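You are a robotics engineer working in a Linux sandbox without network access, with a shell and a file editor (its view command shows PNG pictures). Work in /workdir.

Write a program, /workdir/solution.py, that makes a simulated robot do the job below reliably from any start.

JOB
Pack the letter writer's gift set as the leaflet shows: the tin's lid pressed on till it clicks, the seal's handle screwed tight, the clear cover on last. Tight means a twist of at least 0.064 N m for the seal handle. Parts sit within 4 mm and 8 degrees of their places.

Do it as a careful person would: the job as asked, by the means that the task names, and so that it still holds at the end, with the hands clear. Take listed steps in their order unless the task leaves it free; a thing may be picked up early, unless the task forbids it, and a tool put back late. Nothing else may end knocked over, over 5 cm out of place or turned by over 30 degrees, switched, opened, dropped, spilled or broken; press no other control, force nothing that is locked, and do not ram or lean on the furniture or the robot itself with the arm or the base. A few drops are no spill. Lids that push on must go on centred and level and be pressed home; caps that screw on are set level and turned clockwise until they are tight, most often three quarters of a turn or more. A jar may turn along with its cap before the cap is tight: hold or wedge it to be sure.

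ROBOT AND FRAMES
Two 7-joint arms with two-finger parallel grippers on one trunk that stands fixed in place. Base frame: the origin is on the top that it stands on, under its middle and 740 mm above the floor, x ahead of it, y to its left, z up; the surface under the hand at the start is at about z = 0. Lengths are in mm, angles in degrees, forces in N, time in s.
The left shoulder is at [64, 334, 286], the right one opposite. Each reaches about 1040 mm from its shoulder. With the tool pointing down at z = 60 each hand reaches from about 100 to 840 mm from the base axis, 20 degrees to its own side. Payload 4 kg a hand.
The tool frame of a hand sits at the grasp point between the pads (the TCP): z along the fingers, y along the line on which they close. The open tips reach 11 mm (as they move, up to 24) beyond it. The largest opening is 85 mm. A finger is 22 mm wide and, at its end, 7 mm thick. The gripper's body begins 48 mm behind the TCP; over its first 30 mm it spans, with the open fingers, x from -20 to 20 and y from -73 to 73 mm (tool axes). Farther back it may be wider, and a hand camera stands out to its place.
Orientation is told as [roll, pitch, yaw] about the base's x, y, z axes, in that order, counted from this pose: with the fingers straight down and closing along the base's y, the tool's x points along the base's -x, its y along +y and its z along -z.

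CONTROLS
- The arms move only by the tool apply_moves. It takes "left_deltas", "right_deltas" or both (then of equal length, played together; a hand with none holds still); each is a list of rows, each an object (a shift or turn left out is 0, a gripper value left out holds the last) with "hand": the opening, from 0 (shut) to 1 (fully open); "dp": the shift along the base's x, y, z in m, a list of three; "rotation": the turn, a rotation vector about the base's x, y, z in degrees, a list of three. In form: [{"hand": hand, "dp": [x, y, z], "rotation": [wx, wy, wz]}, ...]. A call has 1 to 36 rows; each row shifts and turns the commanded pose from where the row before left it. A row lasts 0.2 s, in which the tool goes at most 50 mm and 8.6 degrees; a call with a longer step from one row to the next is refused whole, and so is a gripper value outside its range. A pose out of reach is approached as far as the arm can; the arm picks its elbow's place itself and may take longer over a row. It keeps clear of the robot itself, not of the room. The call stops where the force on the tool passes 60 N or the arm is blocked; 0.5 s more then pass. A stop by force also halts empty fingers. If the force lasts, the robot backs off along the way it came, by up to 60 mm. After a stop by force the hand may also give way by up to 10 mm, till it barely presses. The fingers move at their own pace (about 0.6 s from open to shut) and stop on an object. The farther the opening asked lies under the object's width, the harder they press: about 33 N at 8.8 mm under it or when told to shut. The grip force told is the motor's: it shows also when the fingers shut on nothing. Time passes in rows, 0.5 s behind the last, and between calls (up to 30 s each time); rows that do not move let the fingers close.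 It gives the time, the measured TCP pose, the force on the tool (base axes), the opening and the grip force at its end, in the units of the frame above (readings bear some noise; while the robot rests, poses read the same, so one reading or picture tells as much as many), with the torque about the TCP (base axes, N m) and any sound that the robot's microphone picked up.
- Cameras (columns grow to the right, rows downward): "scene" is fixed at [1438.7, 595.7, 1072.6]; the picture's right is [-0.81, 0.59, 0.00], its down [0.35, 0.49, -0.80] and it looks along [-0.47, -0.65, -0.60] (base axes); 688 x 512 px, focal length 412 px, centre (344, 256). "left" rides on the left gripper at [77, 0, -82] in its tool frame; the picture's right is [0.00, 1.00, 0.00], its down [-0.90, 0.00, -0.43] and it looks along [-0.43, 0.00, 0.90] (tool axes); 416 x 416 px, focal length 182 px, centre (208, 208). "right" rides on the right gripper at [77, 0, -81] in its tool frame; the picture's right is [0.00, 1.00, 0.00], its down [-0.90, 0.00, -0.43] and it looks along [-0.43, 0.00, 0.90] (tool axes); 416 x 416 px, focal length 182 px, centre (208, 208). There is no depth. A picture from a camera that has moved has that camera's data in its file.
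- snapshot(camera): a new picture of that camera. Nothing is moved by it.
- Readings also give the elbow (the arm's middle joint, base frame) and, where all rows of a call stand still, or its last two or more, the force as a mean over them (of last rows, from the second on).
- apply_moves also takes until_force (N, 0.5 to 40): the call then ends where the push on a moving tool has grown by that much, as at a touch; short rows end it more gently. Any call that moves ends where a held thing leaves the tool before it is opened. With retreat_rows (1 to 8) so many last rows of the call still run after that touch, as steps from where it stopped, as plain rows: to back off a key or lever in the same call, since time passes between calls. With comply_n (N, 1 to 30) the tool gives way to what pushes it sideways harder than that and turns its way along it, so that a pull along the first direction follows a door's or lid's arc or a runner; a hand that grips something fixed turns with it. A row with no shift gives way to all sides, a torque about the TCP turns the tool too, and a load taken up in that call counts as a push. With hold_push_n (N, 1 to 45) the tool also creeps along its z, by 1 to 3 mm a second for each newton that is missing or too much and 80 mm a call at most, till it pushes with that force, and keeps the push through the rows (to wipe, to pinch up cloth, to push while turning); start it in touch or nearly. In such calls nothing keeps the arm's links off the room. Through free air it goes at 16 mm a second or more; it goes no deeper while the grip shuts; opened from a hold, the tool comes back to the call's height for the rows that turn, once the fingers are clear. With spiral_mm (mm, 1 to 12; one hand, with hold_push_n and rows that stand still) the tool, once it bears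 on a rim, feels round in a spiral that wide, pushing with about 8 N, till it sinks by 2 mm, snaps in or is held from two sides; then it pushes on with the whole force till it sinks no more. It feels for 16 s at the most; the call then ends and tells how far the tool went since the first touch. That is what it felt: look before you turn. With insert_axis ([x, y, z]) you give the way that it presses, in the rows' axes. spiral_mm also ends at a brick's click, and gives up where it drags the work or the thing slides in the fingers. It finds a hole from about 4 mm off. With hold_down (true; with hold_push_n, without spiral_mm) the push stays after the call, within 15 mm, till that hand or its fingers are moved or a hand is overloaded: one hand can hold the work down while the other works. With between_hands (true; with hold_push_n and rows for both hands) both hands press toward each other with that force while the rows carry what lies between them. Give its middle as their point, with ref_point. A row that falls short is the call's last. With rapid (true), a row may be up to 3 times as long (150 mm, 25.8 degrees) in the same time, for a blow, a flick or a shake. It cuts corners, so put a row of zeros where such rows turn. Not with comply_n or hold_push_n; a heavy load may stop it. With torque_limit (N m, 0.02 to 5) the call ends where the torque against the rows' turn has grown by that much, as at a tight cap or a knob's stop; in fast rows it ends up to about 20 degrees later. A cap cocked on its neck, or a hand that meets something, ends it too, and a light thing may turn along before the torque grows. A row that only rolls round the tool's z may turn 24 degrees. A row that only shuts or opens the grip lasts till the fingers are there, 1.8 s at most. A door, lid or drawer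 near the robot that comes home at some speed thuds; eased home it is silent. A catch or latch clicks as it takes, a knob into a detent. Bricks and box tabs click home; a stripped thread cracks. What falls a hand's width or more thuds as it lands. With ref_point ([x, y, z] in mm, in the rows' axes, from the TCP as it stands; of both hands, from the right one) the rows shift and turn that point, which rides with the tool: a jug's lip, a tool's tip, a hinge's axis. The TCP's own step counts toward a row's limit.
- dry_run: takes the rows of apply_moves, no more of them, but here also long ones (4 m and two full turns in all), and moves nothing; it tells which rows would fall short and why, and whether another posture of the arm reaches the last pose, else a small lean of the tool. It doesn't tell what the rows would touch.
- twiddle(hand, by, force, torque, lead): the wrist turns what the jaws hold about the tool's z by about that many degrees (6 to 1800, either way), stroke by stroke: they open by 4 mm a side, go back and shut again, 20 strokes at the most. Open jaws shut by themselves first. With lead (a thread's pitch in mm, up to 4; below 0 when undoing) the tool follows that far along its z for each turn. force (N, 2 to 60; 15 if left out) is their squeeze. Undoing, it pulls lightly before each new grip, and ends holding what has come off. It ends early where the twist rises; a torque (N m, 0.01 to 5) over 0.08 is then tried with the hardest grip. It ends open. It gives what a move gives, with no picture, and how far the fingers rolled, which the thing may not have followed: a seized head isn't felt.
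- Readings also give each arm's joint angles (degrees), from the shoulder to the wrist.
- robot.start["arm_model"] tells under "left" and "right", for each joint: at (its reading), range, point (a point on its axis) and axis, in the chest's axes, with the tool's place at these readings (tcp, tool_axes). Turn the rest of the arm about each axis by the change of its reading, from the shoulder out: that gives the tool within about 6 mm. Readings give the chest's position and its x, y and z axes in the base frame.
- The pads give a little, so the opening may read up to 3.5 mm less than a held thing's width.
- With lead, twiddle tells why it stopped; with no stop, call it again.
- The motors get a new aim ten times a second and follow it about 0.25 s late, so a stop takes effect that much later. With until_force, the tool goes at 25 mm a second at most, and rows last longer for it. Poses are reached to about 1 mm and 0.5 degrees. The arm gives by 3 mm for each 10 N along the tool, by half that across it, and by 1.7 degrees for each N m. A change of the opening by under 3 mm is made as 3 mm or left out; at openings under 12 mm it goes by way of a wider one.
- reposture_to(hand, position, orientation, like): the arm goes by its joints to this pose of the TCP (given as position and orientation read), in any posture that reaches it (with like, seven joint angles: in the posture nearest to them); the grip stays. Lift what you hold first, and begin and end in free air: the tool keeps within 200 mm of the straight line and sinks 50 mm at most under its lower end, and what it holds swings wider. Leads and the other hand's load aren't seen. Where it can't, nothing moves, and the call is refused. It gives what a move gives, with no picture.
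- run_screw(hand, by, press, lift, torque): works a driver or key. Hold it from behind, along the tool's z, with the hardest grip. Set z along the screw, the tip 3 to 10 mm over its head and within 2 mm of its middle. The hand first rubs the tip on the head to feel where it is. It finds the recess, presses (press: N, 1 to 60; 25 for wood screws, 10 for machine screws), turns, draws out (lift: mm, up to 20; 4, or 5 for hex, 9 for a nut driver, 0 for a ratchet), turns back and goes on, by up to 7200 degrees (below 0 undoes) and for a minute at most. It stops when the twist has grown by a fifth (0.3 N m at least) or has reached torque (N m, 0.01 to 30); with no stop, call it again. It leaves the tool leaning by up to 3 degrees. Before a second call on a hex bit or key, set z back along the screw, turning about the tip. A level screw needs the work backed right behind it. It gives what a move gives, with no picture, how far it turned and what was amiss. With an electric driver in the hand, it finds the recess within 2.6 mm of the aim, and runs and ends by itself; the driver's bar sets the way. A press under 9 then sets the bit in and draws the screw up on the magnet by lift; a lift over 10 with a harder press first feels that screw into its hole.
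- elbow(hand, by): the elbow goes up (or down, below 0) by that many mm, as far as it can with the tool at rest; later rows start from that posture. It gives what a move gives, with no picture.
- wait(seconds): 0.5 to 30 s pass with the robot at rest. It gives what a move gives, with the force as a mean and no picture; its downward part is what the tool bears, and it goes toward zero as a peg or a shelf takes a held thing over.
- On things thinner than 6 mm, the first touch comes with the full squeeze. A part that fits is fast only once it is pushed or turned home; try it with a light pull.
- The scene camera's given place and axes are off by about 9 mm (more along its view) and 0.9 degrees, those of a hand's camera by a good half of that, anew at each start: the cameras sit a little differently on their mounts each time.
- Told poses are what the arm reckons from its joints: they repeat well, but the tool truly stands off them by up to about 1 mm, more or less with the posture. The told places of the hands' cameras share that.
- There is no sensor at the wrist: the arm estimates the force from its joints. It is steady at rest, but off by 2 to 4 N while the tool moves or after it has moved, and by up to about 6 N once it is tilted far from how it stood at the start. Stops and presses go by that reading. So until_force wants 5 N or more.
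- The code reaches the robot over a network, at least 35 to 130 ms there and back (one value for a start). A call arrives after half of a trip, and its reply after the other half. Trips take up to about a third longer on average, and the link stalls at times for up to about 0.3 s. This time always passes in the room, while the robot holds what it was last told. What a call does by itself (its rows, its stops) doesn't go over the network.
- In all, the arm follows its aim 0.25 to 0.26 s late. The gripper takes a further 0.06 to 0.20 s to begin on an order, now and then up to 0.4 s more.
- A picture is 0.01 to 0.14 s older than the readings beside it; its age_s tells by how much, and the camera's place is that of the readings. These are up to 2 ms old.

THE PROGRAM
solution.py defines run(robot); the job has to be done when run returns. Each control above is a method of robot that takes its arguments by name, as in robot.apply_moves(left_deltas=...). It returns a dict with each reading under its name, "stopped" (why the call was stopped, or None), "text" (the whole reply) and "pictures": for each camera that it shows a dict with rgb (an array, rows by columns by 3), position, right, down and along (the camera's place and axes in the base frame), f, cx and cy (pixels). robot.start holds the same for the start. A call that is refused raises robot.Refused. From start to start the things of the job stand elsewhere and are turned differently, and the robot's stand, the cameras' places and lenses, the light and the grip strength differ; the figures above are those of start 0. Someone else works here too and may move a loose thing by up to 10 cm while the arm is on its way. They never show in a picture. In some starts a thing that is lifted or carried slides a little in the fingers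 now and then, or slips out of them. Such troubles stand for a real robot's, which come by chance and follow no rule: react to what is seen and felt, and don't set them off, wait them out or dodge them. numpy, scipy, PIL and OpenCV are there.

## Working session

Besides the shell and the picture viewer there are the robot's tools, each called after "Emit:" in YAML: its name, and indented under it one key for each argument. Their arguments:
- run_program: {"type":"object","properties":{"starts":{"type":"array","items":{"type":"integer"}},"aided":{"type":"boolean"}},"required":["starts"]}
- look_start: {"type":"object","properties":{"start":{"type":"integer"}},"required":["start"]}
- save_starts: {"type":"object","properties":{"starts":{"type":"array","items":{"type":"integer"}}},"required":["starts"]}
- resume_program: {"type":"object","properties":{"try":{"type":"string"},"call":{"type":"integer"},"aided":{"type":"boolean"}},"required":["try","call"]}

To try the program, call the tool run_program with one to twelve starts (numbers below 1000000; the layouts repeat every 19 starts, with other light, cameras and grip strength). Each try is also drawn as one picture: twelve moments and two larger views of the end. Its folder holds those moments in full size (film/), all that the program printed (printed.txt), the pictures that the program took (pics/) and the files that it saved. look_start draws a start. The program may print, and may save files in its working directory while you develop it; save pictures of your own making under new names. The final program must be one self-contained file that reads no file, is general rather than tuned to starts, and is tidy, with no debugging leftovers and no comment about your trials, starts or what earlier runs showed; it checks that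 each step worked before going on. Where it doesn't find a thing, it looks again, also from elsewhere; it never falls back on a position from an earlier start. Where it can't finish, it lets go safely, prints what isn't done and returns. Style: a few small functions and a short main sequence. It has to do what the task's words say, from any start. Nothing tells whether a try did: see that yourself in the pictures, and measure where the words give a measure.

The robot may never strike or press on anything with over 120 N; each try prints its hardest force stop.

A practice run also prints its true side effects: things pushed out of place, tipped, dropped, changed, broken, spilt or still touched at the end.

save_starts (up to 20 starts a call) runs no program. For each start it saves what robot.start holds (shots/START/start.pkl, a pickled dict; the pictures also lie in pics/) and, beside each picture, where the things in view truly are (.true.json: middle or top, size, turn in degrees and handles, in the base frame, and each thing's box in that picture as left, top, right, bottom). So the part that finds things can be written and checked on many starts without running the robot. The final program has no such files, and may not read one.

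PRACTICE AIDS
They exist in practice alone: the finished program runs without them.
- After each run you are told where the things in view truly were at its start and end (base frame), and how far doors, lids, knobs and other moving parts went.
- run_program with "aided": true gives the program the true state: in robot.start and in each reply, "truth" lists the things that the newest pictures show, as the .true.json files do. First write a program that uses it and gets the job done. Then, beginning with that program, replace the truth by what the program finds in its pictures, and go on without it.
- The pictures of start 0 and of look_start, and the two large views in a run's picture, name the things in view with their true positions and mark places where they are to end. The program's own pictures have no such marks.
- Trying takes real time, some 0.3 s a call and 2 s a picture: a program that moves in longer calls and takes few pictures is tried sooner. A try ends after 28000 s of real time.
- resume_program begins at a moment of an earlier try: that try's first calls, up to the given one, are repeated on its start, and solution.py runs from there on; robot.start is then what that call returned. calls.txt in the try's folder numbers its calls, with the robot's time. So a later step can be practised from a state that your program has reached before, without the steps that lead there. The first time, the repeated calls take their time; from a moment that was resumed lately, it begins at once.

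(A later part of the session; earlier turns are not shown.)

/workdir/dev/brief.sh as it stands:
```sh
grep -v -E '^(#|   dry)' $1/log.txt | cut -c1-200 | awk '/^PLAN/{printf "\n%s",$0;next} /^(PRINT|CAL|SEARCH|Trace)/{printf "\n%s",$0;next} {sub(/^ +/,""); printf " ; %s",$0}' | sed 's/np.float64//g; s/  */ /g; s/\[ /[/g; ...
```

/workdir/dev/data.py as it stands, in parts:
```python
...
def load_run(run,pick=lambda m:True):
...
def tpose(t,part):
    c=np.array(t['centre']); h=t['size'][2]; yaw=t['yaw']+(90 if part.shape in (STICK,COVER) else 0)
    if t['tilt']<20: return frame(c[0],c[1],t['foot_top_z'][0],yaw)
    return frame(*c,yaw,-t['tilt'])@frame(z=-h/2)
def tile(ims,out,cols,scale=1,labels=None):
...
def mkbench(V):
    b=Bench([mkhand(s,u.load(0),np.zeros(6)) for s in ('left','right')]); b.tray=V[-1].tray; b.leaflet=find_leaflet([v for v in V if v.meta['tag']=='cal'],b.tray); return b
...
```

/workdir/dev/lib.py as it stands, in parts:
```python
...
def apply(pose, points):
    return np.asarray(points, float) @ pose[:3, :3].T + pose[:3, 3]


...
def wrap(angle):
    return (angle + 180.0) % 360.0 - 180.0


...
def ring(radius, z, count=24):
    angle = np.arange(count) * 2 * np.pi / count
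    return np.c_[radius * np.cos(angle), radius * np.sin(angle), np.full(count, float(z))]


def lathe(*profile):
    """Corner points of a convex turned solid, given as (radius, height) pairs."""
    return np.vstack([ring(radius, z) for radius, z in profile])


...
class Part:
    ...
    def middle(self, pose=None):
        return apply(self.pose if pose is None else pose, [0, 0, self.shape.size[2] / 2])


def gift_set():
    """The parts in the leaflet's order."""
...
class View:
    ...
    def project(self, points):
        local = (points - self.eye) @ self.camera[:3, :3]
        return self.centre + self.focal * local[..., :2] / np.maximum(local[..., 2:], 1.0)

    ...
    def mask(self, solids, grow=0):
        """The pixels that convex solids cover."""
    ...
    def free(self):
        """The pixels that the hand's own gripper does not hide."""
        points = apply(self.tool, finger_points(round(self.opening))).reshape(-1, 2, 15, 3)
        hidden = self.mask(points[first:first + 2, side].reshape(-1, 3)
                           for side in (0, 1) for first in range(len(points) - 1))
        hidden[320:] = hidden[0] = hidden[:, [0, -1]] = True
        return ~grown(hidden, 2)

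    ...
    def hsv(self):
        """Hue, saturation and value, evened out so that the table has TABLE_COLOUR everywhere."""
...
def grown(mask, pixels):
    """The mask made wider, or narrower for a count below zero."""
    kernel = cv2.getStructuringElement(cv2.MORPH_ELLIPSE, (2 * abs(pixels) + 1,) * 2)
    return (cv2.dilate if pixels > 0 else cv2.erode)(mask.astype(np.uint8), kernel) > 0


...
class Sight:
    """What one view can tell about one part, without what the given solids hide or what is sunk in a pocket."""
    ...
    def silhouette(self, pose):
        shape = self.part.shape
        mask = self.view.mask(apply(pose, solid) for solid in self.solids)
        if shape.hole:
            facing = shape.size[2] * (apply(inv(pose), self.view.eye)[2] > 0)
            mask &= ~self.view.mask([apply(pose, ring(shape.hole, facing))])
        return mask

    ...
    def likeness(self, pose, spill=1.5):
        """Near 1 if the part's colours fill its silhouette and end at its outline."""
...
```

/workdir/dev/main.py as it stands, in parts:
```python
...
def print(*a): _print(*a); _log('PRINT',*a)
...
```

Emit:
run_program:
  starts: [1,3,5,6,9,10]
  aided: true

```text
start 1: the program ran to its end; ended at 563 s after 409 calls; force stops 0; side effects: none; picture: runs/014_start1/film.png
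truly, at the start (base frame, mm): small blue ink bottle middle [429.0, 232.0, 23.0], turned -68.0 degrees; small green ink bottle middle [482.0, 367.0, 23.0], turned 77.0 degrees; small black ink bottle middle [381.0, 295.0, 23.0], turned 67.0 degrees; small orange ink bottle middle [378.0, 241.0, 23.0], turned -89.0 degrees; red wax stick middle [319.0, 439.0, 8.0], turned 150.0 degrees; gold wax stick middle [553.0, 359.0, 8.0], turned 18.0 degrees; purple wax stick middle [529.0, 165.0, 8.0], turned -59.0 degrees; white wax stick middle [362.0, 161.0, 8.0], turned -102.0 degrees; teal tape roll middle [591.0, -299.0, 8.0], turned -90.0 degrees; pink tape roll middle [567.0, 16.0, 8.0], turned 104.0 degrees; yellow tape roll middle [477.0, -187.0, 8.0], turned -43.0 degrees; nib tin middle [613.0, 399.0, 11.0], turned 104.0 degrees; seal die middle [603.0, 80.0, 12.0], turned -136.0 degrees; clear cover middle [382.0, -328.0, 46.0], turned 180.0 degrees; tin lid middle [422.0, 385.0, 5.0], turned 80.0 degrees; seal handle middle [583.0, -71.0, 12.0], turned -135.0 degrees
truly, at the end (base frame, mm): small blue ink bottle middle [375.0, -88.0, 35.0], turned -90.0 degrees; small green ink bottle middle [375.0, -47.0, 35.0], turned 0.0 degrees; small black ink bottle middle [375.0, -5.0, 35.0], turned 0.0 degrees; small orange ink bottle middle [376.0, 38.0, 35.0], turned -90.0 degrees; red wax stick middle [450.0, -98.0, 20.0], turned 90.0 degrees; gold wax stick middle [450.0, -70.0, 20.0], turned 90.0 degrees; purple wax stick middle [451.0, -41.0, 20.0], turned -90.0 degrees; white wax stick middle [450.0, -11.0, 20.0], turned -90.0 degrees; pink tape roll middle [456.0, 85.0, 43.0], turned 103.0 degrees; yellow tape roll middle [455.0, 84.0, 58.0], turned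 -63.0 degrees; nib tin middle [376.0, 85.0, 23.0], turned 43.0 degrees; seal die middle [450.0, 28.0, 24.0], turned 178.0 degrees; clear cover middle [420.0, 0.0, 54.0], turned -90.0 degrees; tin lid middle [376.0, 85.0, 33.0], turned 19.0 degrees; seal handle middle [450.0, 28.0, 49.0], turned 178.0 degrees; purple sample pad middle [200.0, 579.0, 18.0], turned -90.0 degrees
green ink bottle: it slipped out of the fingers
The gift set is packed.

start 3: the program ran to its end; ended at 581 s after 422 calls; force stops 0; side effects: none; picture: runs/014_start3/film.png
truly, at the start (base frame, mm): small blue ink bottle middle [487.0, 256.0, 23.0], turned 165.0 degrees; small green ink bottle middle [217.0, 279.0, 23.0], turned 174.0 degrees; small black ink bottle middle [396.0, 214.0, 23.0], turned 6.0 degrees; small orange ink bottle middle [253.0, 353.0, 23.0], turned 143.0 degrees; red wax stick middle [383.0, 294.0, 8.0], turned 85.0 degrees; gold wax stick middle [469.0, 149.0, 8.0], turned 162.0 degrees; purple wax stick middle [635.0, 147.0, 8.0], turned 16.0 degrees; white wax stick middle [634.0, 261.0, 8.0], turned -174.0 degrees; teal tape roll middle [590.0, -312.0, 8.0], turned -4.0 degrees; pink tape roll middle [551.0, -201.0, 8.0], turned 82.0 degrees; yellow tape roll middle [558.0, -395.0, 8.0], turned -95.0 degrees; nib tin middle [554.0, -84.0, 11.0], turned 106.0 degrees; seal die middle [433.0, 72.0, 12.0], turned -151.0 degrees; clear cover middle [366.0, -398.0, 46.0], turned 71.0 degrees; tin lid middle [601.0, -16.0, 5.0], turned -54.0 degrees; seal handle middle [519.0, 78.0, 12.0], turned -157.0 degrees
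truly, at the end (base frame, mm): small blue ink bottle middle [376.0, -185.0, 35.0], turned 179.0 degrees; small green ink bottle middle [376.0, -143.0, 35.0], turned 179.0 degrees; small black ink bottle middle [375.0, -102.0, 35.0], turned 0.0 degrees; small orange ink bottle middle [377.0, -60.0, 35.0], turned 180.0 degrees; red wax stick middle [450.0, -197.0, 20.0], turned 90.0 degrees; gold wax stick middle [451.0, -168.0, 20.0], turned 90.0 degrees; purple wax stick middle [451.0, -138.0, 20.0], turned 90.0 degrees; white wax stick middle [451.0, -109.0, 20.0], turned -90.0 degrees; teal tape roll middle [458.0, -13.0, 28.0], turned -4.0 degrees; pink tape roll middle [457.0, -13.0, 43.0], turned 87.0 degrees; yellow tape roll middle [457.0, -14.0, 58.0], turned -93.0 degrees; nib tin middle [378.0, -12.0, 23.0], turned 127.0 degrees; seal die middle [452.0, -70.0, 24.0], turned -92.0 degrees; clear cover middle [422.0, -98.0, 54.0], turned 90.0 degrees; tin lid middle [378.0, -12.0, 33.0], turned -83.0 degrees; seal handle middle [452.0, -70.0, 49.0], turned 173.0 degrees
red wax stick: it is no longer there
The gift set is packed.

start 5: the program ran to its end; ended at 673 s after 550 calls; force stops 0; side effects: none; picture: runs/014_start5/film.png
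truly, at the start (base frame, mm): small blue ink bottle middle [353.0, 498.0, 23.0], turned -3.0 degrees; small green ink bottle middle [265.0, 367.0, 23.0], turned 16.0 degrees; small black ink bottle middle [401.0, 169.0, 23.0], turned -30.0 degrees; small orange ink bottle middle [543.0, 417.0, 23.0], turned 137.0 degrees; red wax stick middle [296.0, 255.0, 8.0], turned 95.0 degrees; gold wax stick middle [495.0, 292.0, 8.0], turned 70.0 degrees; purple wax stick middle [541.0, 144.0, 8.0], turned 172.0 degrees; white wax stick middle [597.0, 37.0, 8.0], turned 51.0 degrees; teal tape roll middle [604.0, -283.0, 8.0], turned -14.0 degrees; pink tape roll middle [542.0, -84.0, 8.0], turned -18.0 degrees; yellow tape roll middle [630.0, -397.0, 8.0], turned -55.0 degrees; nib tin middle [529.0, 218.0, 11.0], turned 90.0 degrees; seal die middle [454.0, 231.0, 12.0], turned 111.0 degrees; clear cover middle [446.0, -293.0, 46.0], turned 108.0 degrees; tin lid middle [446.0, 361.0, 5.0], turned 170.0 degrees; seal handle middle [623.0, -118.0, 12.0], turned 126.0 degrees
truly, at the end (base frame, mm): small blue ink bottle middle [376.0, -88.0, 35.0], turned 0.0 degrees; small green ink bottle middle [375.0, -46.0, 35.0], turned 1.0 degrees; small black ink bottle middle [375.0, -4.0, 35.0], turned 0.0 degrees; small orange ink bottle middle [376.0, 38.0, 35.0], turned 90.0 degrees; red wax stick middle [451.0, -98.0, 20.0], turned 90.0 degrees; gold wax stick middle [451.0, -69.0, 20.0], turned 90.0 degrees; purple wax stick middle [450.0, -40.0, 20.0], turned -90.0 degrees; white wax stick middle [451.0, -11.0, 20.0], turned 90.0 degrees; teal tape roll middle [456.0, 85.0, 28.0], turned -7.0 degrees; pink tape roll middle [456.0, 85.0, 43.0], turned -15.0 degrees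; yellow tape roll middle [456.0, 85.0, 58.0], turned -54.0 degrees; nib tin middle [375.0, 85.0, 23.0], turned 62.0 degrees; seal die middle [450.0, 28.0, 24.0], turned 89.0 degrees; clear cover middle [422.0, 1.0, 54.0], turned 90.0 degrees; tin lid middle [375.0, 85.0, 33.0], turned 109.0 degrees; seal handle middle [450.0, 28.0, 49.0], turned -179.0 degrees
white wax stick: it does not go in
green ink bottle: the left hand has no way there
The gift set is packed.

start 6: the program ran to its end; ended at 770 s after 682 calls; force stops 0; side effects: none; picture: runs/014_start6/film.png
truly, at the start (base frame, mm): small blue ink bottle middle [319.0, -19.0, 23.0], turned -106.0 degrees; small green ink bottle middle [85.0, 163.0, 23.0], turned -81.0 degrees; small black ink bottle middle [175.0, 44.0, 23.0], turned -96.0 degrees; small orange ink bottle middle [187.0, 135.0, 23.0], turned -51.0 degrees; red wax stick middle [423.0, 190.0, 8.0], turned -132.0 degrees; gold wax stick middle [323.0, 255.0, 8.0], turned 166.0 degrees; purple wax stick middle [386.0, 120.0, 8.0], turned 61.0 degrees; white wax stick middle [571.0, 46.0, 8.0], turned -160.0 degrees; teal tape roll middle [802.0, -242.0, 8.0], turned -154.0 degrees; pink tape roll middle [532.0, -45.0, 8.0], turned -165.0 degrees; yellow tape roll middle [744.0, -125.0, 8.0], turned 31.0 degrees; nib tin middle [466.0, 72.0, 11.0], turned 71.0 degrees; seal die middle [670.0, -172.0, 12.0], turned 106.0 degrees; clear cover middle [640.0, -329.0, 46.0], turned 135.0 degrees; tin lid middle [365.0, 57.0, 5.0], turned 169.0 degrees; seal handle middle [576.0, -90.0, 12.0], turned -112.0 degrees
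truly, at the end (base frame, mm): small blue ink bottle middle [442.0, -217.0, 35.0], turned -143.0 degrees; small green ink bottle middle [418.0, -184.0, 35.0], turned -143.0 degrees; small black ink bottle middle [392.0, -151.0, 35.0], turned -53.0 degrees; small orange ink bottle middle [185.0, 136.0, 23.0], turned -50.0 degrees; red wax stick middle [507.0, -180.0, 20.0], turned 127.0 degrees; gold wax stick middle [491.0, -157.0, 20.0], turned 127.0 degrees; purple wax stick middle [474.0, -133.0, 20.0], turned 127.0 degrees; white wax stick middle [455.0, -111.0, 20.0], turned 127.0 degrees; teal tape roll middle [403.0, -31.0, 28.0], turned -153.0 degrees; pink tape roll middle [402.0, -31.0, 43.0], turned -157.0 degrees; yellow tape roll middle [403.0, -30.0, 58.0], turned 37.0 degrees; nib tin middle [337.0, -77.0, 23.0], turned 77.0 degrees; seal die middle [432.0, -80.0, 24.0], turned 35.0 degrees; clear cover middle [640.0, -329.0, 46.0], turned 135.0 degrees; tin lid middle [337.0, -77.0, 33.0], turned -179.0 degrees; seal handle middle [432.0, -80.0, 49.0], turned -5.0 degrees
blue ink bottle: the right hand did not get there (it fell short)
green ink bottle: it slipped out of the fingers
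orange ink bottle: it is no longer there
orange ink bottle: it is no longer there
orange ink bottle: it is no longer there
orange ink bottle: it is no longer there
orange ink bottle: it is no longer there
orange ink bottle: it is no longer there
orange ink bottle: it is no longer there
seal handle: it slipped out of the fingers
orange ink bottle: it is no longer there
orange ink bottle: it is no longer there
orange ink bottle: it is no longer there
orange ink bottle: it is no longer there
orange ink bottle: it is no longer there
orange ink bottle: it is no longer there
orange ink bottle: it is no longer there
Not packed: orange ink bottle, clear cover

start 9: the program ran to its end; ended at 543 s after 403 calls; force stops 0; side effects: none; picture: runs/014_start9/film.png
truly, at the start (base frame, mm): small blue ink bottle middle [220.0, 163.0, 23.0], turned 64.0 degrees; small green ink bottle middle [306.0, 87.0, 23.0], turned -18.0 degrees; small black ink bottle middle [152.0, 80.0, 23.0], turned 16.0 degrees; small orange ink bottle middle [67.0, -84.0, 23.0], turned 149.0 degrees; red wax stick middle [367.0, 123.0, 8.0], turned 60.0 degrees; gold wax stick middle [271.0, 46.0, 8.0], turned -153.0 degrees; purple wax stick middle [187.0, 7.0, 8.0], turned 175.0 degrees; white wax stick middle [556.0, 0.0, 8.0], turned -137.0 degrees; teal tape roll middle [684.0, -133.0, 8.0], turned -139.0 degrees; pink tape roll middle [645.0, -55.0, 8.0], turned -117.0 degrees; yellow tape roll middle [796.0, -226.0, 8.0], turned 168.0 degrees; nib tin middle [478.0, 86.0, 11.0], turned -101.0 degrees; seal die middle [607.0, -134.0, 12.0], turned 172.0 degrees; clear cover middle [670.0, -347.0, 46.0], turned 139.0 degrees; tin lid middle [395.0, 205.0,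 5.0], turned 9.0 degrees; seal handle middle [299.0, -43.0, 12.0], turned -13.0 degrees
truly, at the end (base frame, mm): small blue ink bottle middle [468.0, -221.0, 35.0], turned 45.0 degrees; small green ink bottle middle [438.0, -190.0, 35.0], turned -135.0 degrees; small black ink bottle middle [408.0, -160.0, 35.0], turned -45.0 degrees; small orange ink bottle middle [379.0, -131.0, 35.0], turned 135.0 degrees; red wax stick middle [528.0, -174.0, 20.0], turned 135.0 degrees; gold wax stick middle [509.0, -154.0, 20.0], turned 135.0 degrees; purple wax stick middle [487.0, -133.0, 20.0], turned 135.0 degrees; white wax stick middle [467.0, -112.0, 20.0], turned -45.0 degrees; teal tape roll middle [403.0, -43.0, 28.0], turned -134.0 degrees; pink tape roll middle [404.0, -42.0, 43.0], turned -104.0 degrees; yellow tape roll middle [403.0, -42.0, 58.0], turned 178.0 degrees; nib tin middle [345.0, -98.0, 23.0], turned -87.0 degrees; seal die middle [439.0, -86.0, 24.0], turned 132.0 degrees; clear cover middle [438.0, -125.0, 54.0], turned 135.0 degrees; tin lid middle [345.0, -98.0, 33.0], turned -7.0 degrees; seal handle middle [439.0, -86.0, 49.0], turned 166.0 degrees
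gold wax stick: it is no longer there
The gift set is packed.

start 10: the program ran to its end; ended at 541 s after 405 calls; force stops 0; side effects: none; picture: runs/014_start10/film.png
truly, at the start (base frame, mm): small blue ink bottle middle [455.0, 204.0, 23.0], turned 59.0 degrees; small green ink bottle middle [344.0, 160.0, 23.0], turned -161.0 degrees; small black ink bottle middle [342.0, 416.0, 23.0], turned 11.0 degrees; small orange ink bottle middle [508.0, 313.0, 23.0], turned -85.0 degrees; red wax stick middle [607.0, 402.0, 8.0], turned -11.0 degrees; gold wax stick middle [586.0, 166.0, 8.0], turned 86.0 degrees; purple wax stick middle [629.0, 90.0, 8.0], turned 177.0 degrees; white wax stick middle [549.0, -44.0, 8.0], turned 0.0 degrees; teal tape roll middle [570.0, -196.0, 8.0], turned -166.0 degrees; pink tape roll middle [566.0, -335.0, 8.0], turned 61.0 degrees; yellow tape roll middle [526.0, -418.0, 8.0], turned 4.0 degrees; nib tin middle [354.0, 239.0, 11.0], turned 43.0 degrees; seal die middle [573.0, 39.0, 12.0], turned 66.0 degrees; clear cover middle [379.0, -307.0, 46.0], turned 88.0 degrees; tin lid middle [492.0, 392.0, 5.0], turned -68.0 degrees; seal handle middle [360.0, 322.0, 12.0], turned -133.0 degrees
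truly, at the end (base frame, mm): small blue ink bottle middle [377.0, -86.0, 35.0], turned 90.0 degrees; small green ink bottle middle [377.0, -45.0, 35.0], turned -180.0 degrees; small black ink bottle middle [376.0, -3.0, 35.0], turned -90.0 degrees; small orange ink bottle middle [376.0, 40.0, 35.0], turned 180.0 degrees; red wax stick middle [450.0, -96.0, 20.0], turned -90.0 degrees; gold wax stick middle [451.0, -67.0, 20.0], turned 90.0 degrees; purple wax stick middle [452.0, -39.0, 20.0], turned -90.0 degrees; white wax stick middle [451.0, -9.0, 20.0], turned 90.0 degrees; yellow tape roll middle [456.0, 87.0, 58.0], turned 8.0 degrees; nib tin middle [376.0, 88.0, 23.0], turned 8.0 degrees; seal die middle [451.0, 30.0, 24.0], turned -2.0 degrees; clear cover middle [422.0, 2.0, 54.0], turned 90.0 degrees; tin lid middle [376.0, 88.0, 33.0], turned -127.0 degrees; seal handle middle [451.0, 30.0, 49.0], turned -147.0 degrees; purple sample pad middle [200.0, 579.0, 18.0], turned -90.0 degrees; yellow sample pad middle [200.0, 665.0, 18.0], turned -90.0 degrees
red wax stick: it slipped out of the fingers
The gift set is packed.
```

```bash
cd /workdir/dev; sh brief.sh ../runs/014_start6 | sed 's/tray \[[^;]*;//g' | grep -E -B2 "PRINT" | grep -v '^--' | head -14 | cut -c1-600; echo; sh brief.sh ../runs/014_start5 | sed 's/tray \[[^;]*;//g' | grep -E -A2 -B2 "PRINT (white|green)" | cut -c1-1300
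```

```text
PLAN blue ink bottle right w 30 direct True [164. -0. 0.] [318.5 -18.7 38.8] ; close blue ink bottle ([0.0,0.5,0.0,0.1],0)
PLAN blue ink bottle right w 30 direct True [164. -0. 0.] [319. -18.5 38.8] ; like 0.96 shown 1.0 ; sighted ([-0.2,0.5,0.0,-0.0],0) ; felt [-0.2 0.2 -0.5] ; like 1.0 shown 0.81 ; sighted ([-0.2,0.8,0.0,0.8],0) ; hold [0.2 -0. 38.5] pictured [-0.1 0. 38.5] ;  slide 0.0 ([-0.6,0.6,15.3,-0.1],7) ; felt [0. 0.8 4.2] ;  slide 1.2 ([-0.3,0.6,14.8,0.5],7) ; felt [-0.9 -0.3 4. ] ;  slide 0.0 ([-0.4,0.2,15.4,-0.1],7) ; felt [0.2 0.4 4. ] ;  slide 1.0 ([0.1,-0.3,14.8,0.3],7) ; felt [-1.1 0.8 3.7] ;  slide 0.0 ([0.2,0.9,15.5,0.0],7) ; felt [-0.2 -0.7 -0. ] ; felt [-0.1 0. 20.1] ;  slide 1.6 ([0.2,0.3,13.
PRINT blue ink bottle: the right hand did not get there (it fell short) ; felt [-0.5 -0.4 20.3]
PLAN green ink bottle right w 30 direct True [-169. -15. 0.] [90.1 164.4 40.8] ; close green ink bottle ([-0.3,0.5,0.0,0.3],0)
PLAN green ink bottle right w 30 direct True [-171. -15. 0.] [90.2 164.4 40.8] ; like 0.97 shown 1.0 ; sighted ([-1.1,0.6,0.0,0.2],0) ; felt [0.4 -0.1 0.5] ; like 0.95 shown 0.86 ; sighted ([-1.3,0.5,0.0,0.3],0) ; hold [4.9 0. 41.6] pictured [4. -0.3 41.9]
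PRINT green ink bottle: it slipped out of the fingers
PLAN orange ink bottle right w 30 direct True [-140. -0. 0.] [187.3 137.3 38.8] ; close orange ink bottle ([-0.0,0.2,0.0,0.5],0)
PLAN orange ink bottle right w 30 direct True [-140. -0. 0.] [187. 135.2 38.8] ; like 0.48 shown 1.0 ; sighted ([-0.2,0.2,0.0,1.1],0) ; felt [-0.7 0. -1. ] ; like 0.34 shown 0.83
PRINT orange ink bottle: it is no longer there
PLAN orange ink bottle right w 30 direct True [-140. -0. 0.] [185.8 135.1 38.8] ; close orange ink bottle ([-0.1,0.0,0.0,0.7],0)
PLAN orange ink bottle right w 30 direct True [-140. -0. 0.] [185.9 135. 38.8] ; like 0.47 shown 1.0 ; sighted ([0.0,0.3,0.0,0.3],0) ; felt [-0. 0.3 0. ] ; like 0.33 shown 0.84
PRINT orange ink bottle: it is no longer there
PLAN orange ink bottle right w 30 direct True [-140. -0. 0.] [185.6 135.6 38.8] ; close orange ink bottle ([-0.4,0.6,0.0,-0.3],0)
PLAN orange ink bottle right w 30 direct True [-140. -0. 0.] [185.6 135.6 38.8] ; like 0.51 shown 1.0 ; sighted ([-0.6,0.5,0.0,-0.4],0) ; felt [0.1 -0.1 -0.9] ; like 0.31 shown 0.84

PLAN white wax stick left w 15 direct True [142. -0. 0.] [596.2 37. 31.1] ; close white wax stick ([-0.8,0.0,-0.5,0.5],0)
PLAN white wax stick left w 15 direct True [142. -0. 0.] [596.2 37. 31.1] ; like 0.95 shown 1.0 ; sighted ([-4.1,2.6,-0.5,0.3],0) ; felt [-0. -0. -0.2] ; like 0.74 shown 0.77 ; sighted ([-4.8,3.0,-0.5,-0.9],0) ; hold [-5. 0. 30.8] pictured [-5. 0.1 30.8] ;  slide 0.6 ([-5.9,-0.1,-0.1,0.0],0) ; felt [0. -0.2 0.3] ; felt [-0.2 0.4 4.5] ;  slide 0.0 ([-6.5,0.4,-0.2,-0.1],1) ; felt [0.6 -0.7 0.5] ; felt [-0.4 0. 4.5] ;  slide 0.0 ([-6.4,-0.2,0.5,0.4],1) ; felt [-0.6 0.2 -0.7] ; felt [0.7 0.4 4.7] ;  slide 0.1 ([-6.1,0.3,-0.4,0.3],0) ; felt [-0.8 0.3 0.3] ; felt [1.1 0.1 4.6] ;  slide 0.0 ([-6.4,-0.1,0.0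,-0.1],0) ; felt [0.4 -0.6 -0.2] ; felt [-0.1 -0.3 4.3] ;  slide 0.0 ([-6.7,0.3,-0.2,-0.1],1) ; felt [0.3 -0.1 -0.5] ; felt [-0.3 0.1 4.4] ;  slide 0.0 ([-6.1,-0.1,0.3,0.4],1) ; felt [-0.1 0.2 -0.1] ; felt [0.1 -0.1 4.5] ; felt [-0.1 0. 4.4] ; tray [419.4 -0.5] 0.04 share 0.99
PRINT white wax stick: it does not go in
PLAN white wax stick right w 15 direct True [141. -0. 0.] [592.9 39.6 31.1] ; close white wax stick ([-1.2,0.1,-0.5,0.2],0)
PLAN white wax stick right w 15 direct True [141. -0. 0.] [596.8 36.1 31.1] ; like 0.92 shown 1.0 ; sighted ([-1.0,0.3,-0.5,0.1],0) ; felt [-0.3 0.7 0.2] ; like 0.74 shown 0.8 ; sighted ([-1.1,-0.0,-0.5,0.2],0) ; hold [0.7 0. 31.2] pictured [0.7 0.3 31.2] ;  slide 0.6 ([-1.0,-0.5,-0.7,-0.1],0) ; felt [0. -0.1 0.1] ; felt [0.2 -0.2 -0.3] ;  like 0.98 shown 1.0 ; SITS white wax stick True ([-1.5,-0.4,-0.5,0.1],0)
--
PLAN green ink bottle left w 30 direct True [-165. -15. 0.] [269. 368.4 40.8] ; close green ink bottle ([-1.5,0.5,-0.0,0.3],0)
PLAN green ink bottle left w 30 direct True [-164. -15. -0.] [268.8 369.1 40.8] ; like 0.88 shown 1.0 ; sighted ([-1.1,-0.3,-0.0,-0.4],0) ; felt [-0.2 0.3 0.3] ; like 0.87 shown 0.84 ; sighted ([-0.7,0.2,-0.0,0.1],0) ; hold [5.5 0. 41. ] pictured [5.5 -0.3 41. ] ; felt [0.1 -0.2 3.9] ; tray [419.5 -0.6] 0.04 share 1.0
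PRINT green ink bottle: the left hand has no way there
PLAN green ink bottle right w 30 direct True [-74. 15. 0.] [265.4 361.3 40.8] ; close green ink bottle ([-0.9,-0.5,0.0,-0.1],0)
PLAN green ink bottle right w 30 direct True [-74. 15. -0.] [265.6 361.2 40.8] ; like 0.97 shown 1.0 ; sighted ([-0.8,-1.3,-0.0,-0.3],0) ; felt [0.2 -0.5 0.5] ; like 0.98 shown 0.81 ; sighted ([-0.2,-1.3,-0.0,0.9],0) ; hold [-4.9 -0. 41.9] pictured [-5.6 -0.6 41.7] ;  slide 0.0 ([0.3,-0.5,0.0,-0.7],0) ; felt [0. -0.1 0.9] ; felt [-0.3 -0. 3. ] ;  like 0.93 shown 1.0 ; SITS green ink bottle True ([-0.3,-0.3,0.0,-0.8],0)
```

```bash
cd /workdir/dev; grep -B8 "did not get there" ../runs/014_start6/log.txt | cut -c1-420; echo; grep -B8 "has no way" ../runs/014_start5/log.txt | cut -c1-420;  grep -B6 -m2 "orange ink bottle: it is no" ../runs/014_start6/log.txt | cut -c1-300
```

```text
   felt [ 0.2  0.  -0. ]
#117 [173|312] apply right n=4 {'until_force': 7.0} p=[464.6, -220.7, 67.4] o=[0.1, 0.1, -135.0] F=[0.8, 0.8, 2.2] op=26.9 g=17.3 q=[-16, 45, -47, 109, 45, 47, -12] stopped in row 2 (right hand): the force on the tool changed by as much as was asked; the commanded pose now lies on the row's line, as far along as the tool got
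   felt [ 0.1  0.  19.9]
#118 [174|314] apply right n=1  p=[464.6, -221.0, 73.4] o=[0.2, 0.1, -135.0] F=[0.7, 1.2, -1.0] op=26.9 g=16.6 q=[-16, 44, -48, 109, 45, 48, -11] 
   dry right every row is in reach 0.3
#119 [178|322] apply right n=18  p=[319.3, -17.5, 55.9] o=[-0.3, 0.3, 163.9] F=[0.7, 1.4, 6.7] op=26.4 g=15.0 q=[31, 38, -28, 113, 30, 36, -94] 
#120 [179|324] apply right n=1  p=[319.4, -17.5, 55.8] o=[-0.2, 0.2, 164.0] F=[0.5, 1.3, 6.9] op=26.4 g=14.7 q=[31, 38, -28, 113, 30, 36, -94] 
#121 [180|325] apply right n=1  p=[319.4, -17.5, 55.8] o=[-0.2, 0.2, 163.9] F=[0.5, 1.1, 6.7] op=26.4 g=14.8 q=[31, 38, -28, 113, 30, 36, -94] 
PRINT blue ink bottle: the right hand did not get there (it fell short)

#192 [299|468] apply left n=4 {'until_force': 7.0} p=[269.1, 367.9, 40.9] o=[-0.1, -15.0, -164.4] F=[2.8, 0.6, 2.4] op=30.0 g=34.5 q=[132, -40, 134, 136, 44, 38, -50] stopped in row 4 (left hand): the force on the tool changed by as much as was asked; the commanded pose now lies on the row's line, as far along as the tool got
   felt [ 0.1 -0.2  3.9]
#193 [300|469] apply left n=1  p=[269.1, 367.9, 40.8] o=[-0.1, -15.0, -164.4] F=[2.8, 0.8, 1.6] op=36.0 g=0.1 q=[132, -40, 134, 136, 44, 38, -50] 
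#194 [301|470] apply left n=2  p=[269.8, 368.0, 90.8] o=[-0.1, -14.8, -164.4] F=[1.9, 0.4, 2.3] op=36.0 g=0.1 q=[123, -34, 124, 134, 34, 47, -42] 
   dry left_ every row is in reach 0.2
#195 [305|473] apply left n=13  p=[380.7, 65.4, 220.2] o=[-0.1, 0.0, 120.3] F=[1.4, 1.1, 0.5] op=36.0 g=0.1 q=[171, -38, 105, 101, 38, 72, -16] 
#196 snap 67 left 
   tray [419.5  -0.6] 0.04 share 1.0
PRINT green ink bottle: the left hand has no way there
   sighted ([-0.2, 0.2, 0.0, 1.1], 0)
#187 [287|469] apply right n=8 {'until_force': 7.0} p=[186.3, 135.2, 37.8] o=[0.1, 0.0, -140.5] F=[1.9, 1.2, -0.1] op=40.0 g=0.2 q=[51, 50, -39, 98, 42, 48, -70] 
   felt [-0.7  0.  -1. ]
#188 [288|470] apply right n=1  p=[186.7, 135.5, 38.1] o=[0.1, 0.1, -140.5] F=[1.8, 1.1, -0.2] op=29.9 g=23.3 q=[51, 50, -39, 98, 42, 48, -70] 
#189 snap 65 right sighted
   like 0.34 shown 0.83
PRINT orange ink bottle: it is no longer there
--
   sighted ([0.0, 0.3, 0.0, 0.3], 0)
#200 [301|487] apply right n=8 {'until_force': 7.0} p=[185.9, 135.3, 38.8] o=[0.1, 0.0, -140.4] F=[-0.5, 1.6, 1.5] op=40.0 g=0.0 q=[51, 50, -39, 98, 41, 48, -70] 
   felt [-0.   0.3  0. ]
#201 [302|488] apply right n=1  p=[185.8, 135.2, 38.6] o=[0.1, -0.1, -140.4] F=[-0.6, 1.4, 1.5] op=29.9 g=23.4 q=[51, 50, -39, 98, 41, 48, -70] 
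#202 snap 70 right sighted
   like 0.33 shown 0.84
PRINT orange ink bottle: it is no longer there
```

```bash
cd /workdir/dev; cat > t22.py <<'EOF'
from data import *
import sys
run=sys.argv[1]; ks=list(map(int,sys.argv[3:]))
V=load_run(run,lambda m:True); b=mkbench(V); p=[p for p in b.parts if sys.argv[2] in p.name][0]; ims=[];lab=[]
for k in ks:
    v=V[k]; s=Sight(v,p); T=tpose(v.meta['truth'][p.name],p); c=v.project(p.middle(T)); m=s.silhouette(T); R=int(np.sqrt(m.sum())*1.8)
    crop=lambda a:cv2.resize(cv2.getRectSubPix(a.astype(np.float32),(R,R),tuple(map(float,c))),(300,300))
    im=crop(v.rgb); mm=crop(m)>.5; im[mm&~grown(mm,-1)]=(255,0,255); ims.append(im); lab.append(f'{k} {s.likeness(T):.2f}')
    ims.append(crop(np.dstack([s.marks[0],s.own,s.evidence])*255.*s.free[...,None])); lab.append('')
    i=grown(m,-1)&s.free; a=grown(m,4)&~grown(m,1)&s.free
    print(k,s.evidence[i].mean(),s.own[a].mean(),s.marks[0][i].mean(),np.percentile(v.hsv[a],[10,50,90],axis=0).T.round(2).tolist())
tile(ims,'a.png',4,1,lab)
EOF
python3 t22.py 014_start6 orange 63 64 65; grep -h "^   slide" ../runs/01[034]*/log.txt | sed 's/np.float64//g; s/[][(),]/ /g' | awk '{t=$2+$5; if (t>2.5||$2>2.5) print $2,$5,$7}' | paste -sd';'
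```

```text
63 0.9598231 0.0 0.5647504737839545 [[33.29, 35.88, 37.6], [0.26, 0.28, 0.3], [0.61, 0.88, 0.94]]
64 0.89199734 0.0 0.03835978835978836 [[33.63, 35.65, 37.36], [0.27, 0.28, 0.29], [0.66, 0.89, 1.02]]
65 0.89431685 0.0 0.007785130400934216 [[34.81, 36.37, 38.0], [0.27, 0.28, 0.28], [0.72, 0.87, 1.01]]
0.0 10.0 1;0.0 9.9 1;0.0 10.6 1;0.0 10.0 1;0.0 10.3 1;0.0 10.5 1;0.0 10.2 0;0.0 9.9 1;0.0 9.7 0;2.8 0.5 0;0.0 3.5 4;0.0 3.6 5;0.0 3.3 5;0.8 2.5 5;0.1 3.3 5;0.0 2.7 5;0.0 3.0 5;3.8 0.0 0;0.0 15.3 7;1.2 14.8 7;0.0 15.4 7;1.0 14.8 7;0.0 15.5 7;1.6 13.6 6;1.6 14.0 6
```

View /workdir/pics/a.png

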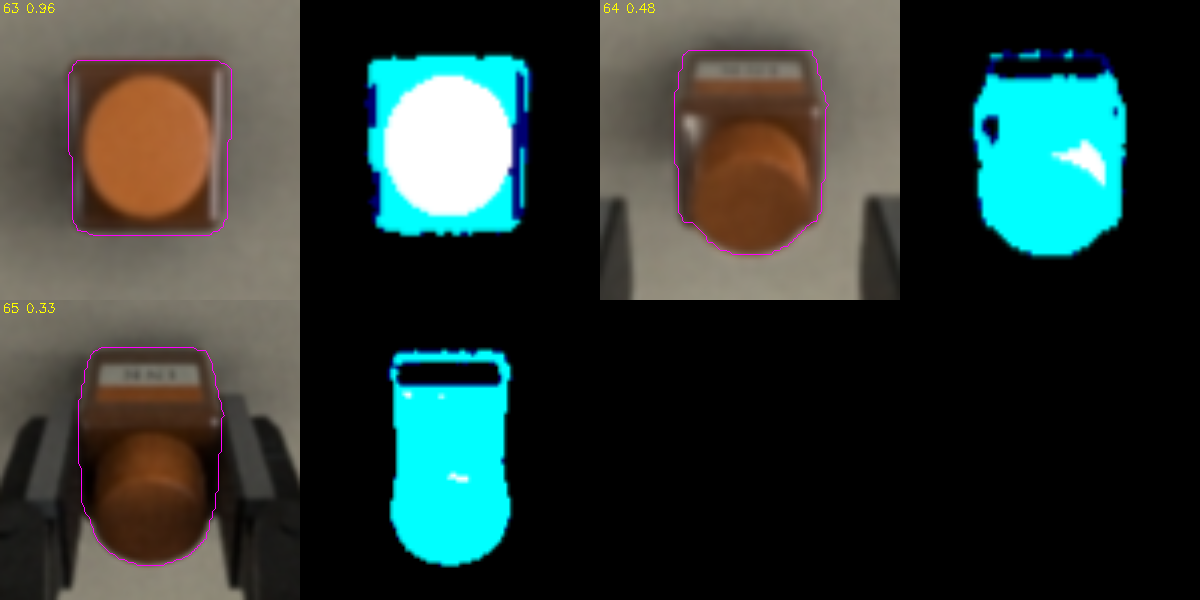

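```bash
cd /workdir/dev; cat > t23.py <<'EOF'
from data import *
import sys
for run in sys.argv[1:]:
    V=load_run(run,lambda m:m['tag'] in('cal','survey','close','sighted','placed')); P=gift_set(); out={}
    for name,p,solid in (('orange',P[7],ring(9,46)),('handle',P[10],lathe((9,24),(9,35))),('lid',P[11],ring(16,10))):
        for side in ('left','right'):
          A=[]
          for v in V:
            t=v.meta['truth'].get(p.name)
            if t is None or v.hand.side!=side or v.meta['tag']=='cal' or v.k>len(V)*1.1: continue
            T=tpose(t,p)
            if np.linalg.norm(v.eye-T[:3,3])>330: continue
            m=v.mask([apply(T,solid)])
            if m.sum()>20 and v.free[m].mean()>.95:
                h=v.hsv[m]; h[:,0]=wrap(h[:,0]); A.append(np.median(h,axis=0))
          if A: out[name+side[0]]=np.percentile(A,[15,50,85],axis=0).T.round(2).tolist()
    print(run,*[f'\n   {k} '+' '.join(str([round(x,2) for x in r]) for r in v) for k,v in out.items() if 'lid' not in k])
EOF
python3 t23.py 014_start6 014_start1 014_start3 014_start5 014_start9 013_start17 013_start14 013_start8 013_start2; grep -l "^   slide 0.0 (\[.*, 10\.[0-9]," ../runs/01*/log.txt; sh brief.sh ../runs/010_start7 | sed 's/tray \[[^;]*;//g' | grep -E "slide 0.0 \(\[[^]]*,10\." | cut -c1-900
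```

```text
014_start6 
   oranger [21.09, 22.53, 23.32] [0.53, 0.76, 0.77] [0.77, 1.36, 1.43] 
   handlel [24.67, 25.88, 26.52] [0.44, 0.48, 0.49] [0.36, 0.47, 0.69] 
   handler [23.87, 24.17, 24.81] [0.47, 0.48, 0.5] [0.48, 0.58, 0.68]
014_start1 
   orangel [21.62, 23.13, 23.64] [0.67, 0.76, 0.79] [1.27, 1.42, 1.62] 
   oranger [23.3, 23.34, 23.37] [0.75, 0.75, 0.76] [1.39, 1.4, 1.43] 
   handlel [24.38, 24.51, 24.86] [0.49, 0.5, 0.51] [0.36, 0.61, 0.66] 
   handler [24.11, 24.41, 24.71] [0.47, 0.49, 0.51] [0.39, 0.55, 0.6]
014_start3 
   orangel [22.87, 23.2, 23.51] [0.76, 0.77, 0.78] [1.32, 1.36, 1.44] 
   oranger [21.75, 22.81, 23.1] [0.69, 0.75, 0.76] [1.27, 1.35, 1.41] 
   handlel [24.15, 24.52, 25.0] [0.46, 0.47, 0.52] [0.43, 0.56, 0.67] 
   handler [23.95, 24.18, 24.3] [0.44, 0.45, 0.45] [0.65, 0.71, 0.75]
014_start5 
   orangel [23.36, 23.54, 24.59] [0.73, 0.76, 0.77] [1.24, 1.36, 1.39] 
   oranger [23.75, 24.01, 24.25] [0.73, 0.74, 0.75] [1.35, 1.37, 1.39] 
   handlel [23.25, 23.61, 23.96] [0.48, 0.48, 0.48] [0.61, 0.62, 0.62] 
   handler [23.84, 24.35, 24.97] [0.45, 0.49, 0.5] [0.47, 0.61, 0.66]
014_start9 
   orangel [21.18, 22.26, 23.81] [0.62, 0.7, 0.8] [1.22, 1.39, 1.44] 
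   oranger [23.4, 23.56, 23.77] [0.75, 0.76, 0.77] [1.42, 1.52, 1.66] 
   handlel [24.27, 24.56, 25.57] [0.49, 0.49, 0.51] [0.56, 0.61, 0.62] 
   handler [24.35, 24.55, 25.13] [0.48, 0.51, 0.52] [0.47, 0.57, 0.65]
013_start17 
   orangel [23.09, 23.28, 23.87] [0.73, 0.77, 0.79] [1.37, 1.41, 1.45] 
   oranger [20.49, 21.83, 22.83] [0.51, 0.64, 0.74] [1.21, 1.33, 1.42] 
   handlel [23.9, 24.18, 24.38] [0.47, 0.48, 0.52] [0.52, 0.62, 0.69] 
   handler [24.14, 24.57, 24.95] [0.45, 0.48, 0.51] [0.44, 0.58, 0.66]
013_start14 
   orangel [21.75, 23.17, 23.65] [0.68, 0.76, 0.78] [1.32, 1.42, 1.47] 
   oranger [23.27, 23.4, 23.54] [0.75, 0.76, 0.77] [1.37, 1.4, 1.42] 
   handlel [24.18, 24.46, 24.78] [0.46, 0.47, 0.49] [0.58, 0.59, 0.68] 
   handler [24.09, 24.36, 25.02] [0.45, 0.47, 0.49] [0.45, 0.53, 0.62]
013_start8 
   orangel [22.54, 23.45, 23.87] [0.7, 0.75, 0.79] [1.3, 1.42, 1.46] 
   oranger [23.91, 23.91, 23.91] [0.76, 0.76, 0.76] [1.37, 1.37, 1.37] 
   handlel [23.38, 23.76, 24.29] [0.48, 0.5, 0.52] [0.49, 0.6, 0.64] 
   handler [23.81, 23.81, 23.81] [0.5, 0.5, 0.5] [0.51, 0.51, 0.51]
013_start2 
   orangel [23.82, 24.14, 24.35] [0.69, 0.71, 0.78] [1.34, 1.46, 1.52] 
   oranger [22.72, 23.71, 24.99] [0.64, 0.73, 0.76] [1.35, 1.5, 1.56] 
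   handlel [23.94, 24.41, 25.1] [0.48, 0.49, 0.49] [0.48, 0.59, 0.66] 
   handler [24.08, 24.19, 24.27] [0.47, 0.49, 0.51] [0.58, 0.64, 0.67]
../runs/010_start0/log.txt
```

```bash
cd /workdir/dev; sh brief.sh ../runs/010_start0 | sed 's/tray \[[^;]*;//g' | grep -A2 -E "slide 0.0 \(\[[^]]*,10\." | cut -c1-1200; grep -n -A14 "hold \[ *0.2 -0. *38.5\]" ../runs/014_start6/log.txt | head -30 | cut -c1-260
```

```text
PLAN blue ink bottle left w 30 direct True [165. -0. 0.] [634.4 69.7 38.8] ; like 0.96 shown 1.0 ; sighted ([1.0,1.4,-0.0,0.1],0) ; felt [0. -0.4 0.3] ; like 0.97 shown 0.82 ; sighted ([1.4,1.5,-0.0,1.2],0) ; hold [-0.1 0. 39.5] pictured [-0. -0.3 39.5] ;  slide 0.0 ([0.2,1.0,10.0,-0.2],1) ; felt [0.2 -0.3 0.8] ; felt [0.6 -0.1 13.5] ;  slide 0.0 ([0.4,0.3,9.9,0.3],1) ; felt [-0.6 -0.5 0.1] ; felt [0. 0.1 13.6] ;  slide 0.0 ([0.1,-0.0,10.6,0.3],1) ; felt [0.3 0.1 -0.2] ; felt [0.3 0. 13.5] ;  slide 0.0 ([1.0,0.7,10.0,-0.3],1) ; felt [-0. -0.6 -0.3] ; felt [0.1 -0.7 13.4] ;  slide 0.0 ([0.5,0.2,10.3,0.2],1) ; felt [0.4 -0. 0.5] ; felt [0.1 -0.3 13.4] ;  slide 0.0 ([0.8,1.0,10.5,0.2],1) ; felt [-0.3 0.5 -0.8] ; felt [0.2 0.4 13.2] ;  slide 0.0 ([0.3,0.8,10.2,0.5],0) ; felt [0.2 0.1 -0.1] ; felt [0.2 -0.5 13.1] ;  slide 0.0 ([0.7,0.7,9.9,0.5],1) ; felt [0. 1. -0.] ; felt [-0.4 0.2 13.1] ;  slide 0.0 ([0.5,0.5,9.7,-0.5],0) ; felt [0.2 -0.8 0.2] ; felt [-0. 0.3 12.8] ; felt [0.2 0.3 13. ] ; tray [423. 2.5] 0.39 share 1.0
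PRINT blue ink bottle: it does not go in
PLAN blue ink bottle left w 30 direct True [165. -0. 0.] [634. 69.4 38.8] ; close blue ink bottle ([0.9,1.0,-0.0,-0.1],0)
229:   hold [ 0.2 -0.  38.5] pictured [-0.1  0.  38.5]
230-   dry right every row is in reach 0.4
231-#94 [157|279] apply right n=19  p=[467.3, -222.5, 72.8] o=[-0.1, -0.1, -135.1] F=[1.7, 1.2, 0.7] op=27.2 g=17.5 q=[-17, 45, -49, 108, 45, 49, -11] 
232-#95 snap 36 right above
233-   tray [ 438.1 -128.9] 45.05 share 1.0
234-   slide 0.0 ([-0.6, 0.6, 15.3, -0.1], 7)
235-#96 [158|282] apply right n=1 {'until_force': 7.0} p=[468.5, -222.3, 72.4] o=[0.0, -0.1, -134.6] F=[1.7, 1.1, 1.3] op=27.2 g=17.4 q=[-17, 45, -49, 108, 46, 49, -11] stopped in row 1 (right hand): the force on the tool changed by as much as was asked; the c
236-   felt [0.  0.8 4.2]
237-#97 [159|283] apply right n=1  p=[467.6, -222.5, 72.5] o=[0.0, -0.1, -134.5] F=[1.8, 1.5, 1.0] op=27.2 g=17.7 q=[-17, 45, -49, 108, 46, 49, -11] 
238-#98 snap 37 right above
239-   tray [ 438.2 -128.6] 45.06 share 1.0
240-   slide 1.2 ([-0.3, 0.6, 14.8, 0.5], 7)
241-#99 [160|286] apply right n=1 {'until_force': 7.0} p=[468.4, -222.3, 72.2] o=[0.0, -0.1, -135.1] F=[1.8, 1.3, 1.4] op=27.2 g=17.7 q=[-17, 45, -49, 108, 45, 49, -11] stopped in row 1 (right hand): the force on the tool changed by as much as was asked; the c
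242-   felt [-0.9 -0.3  4. ]
243-#100 [161|288] apply right n=1  p=[467.5, -222.9, 72.9] o=[0.0, -0.1, -135.1] F=[1.6, 1.3, 0.3] op=27.2 g=17.4 q=[-17, 45, -49, 108, 45, 49, -11] 
```

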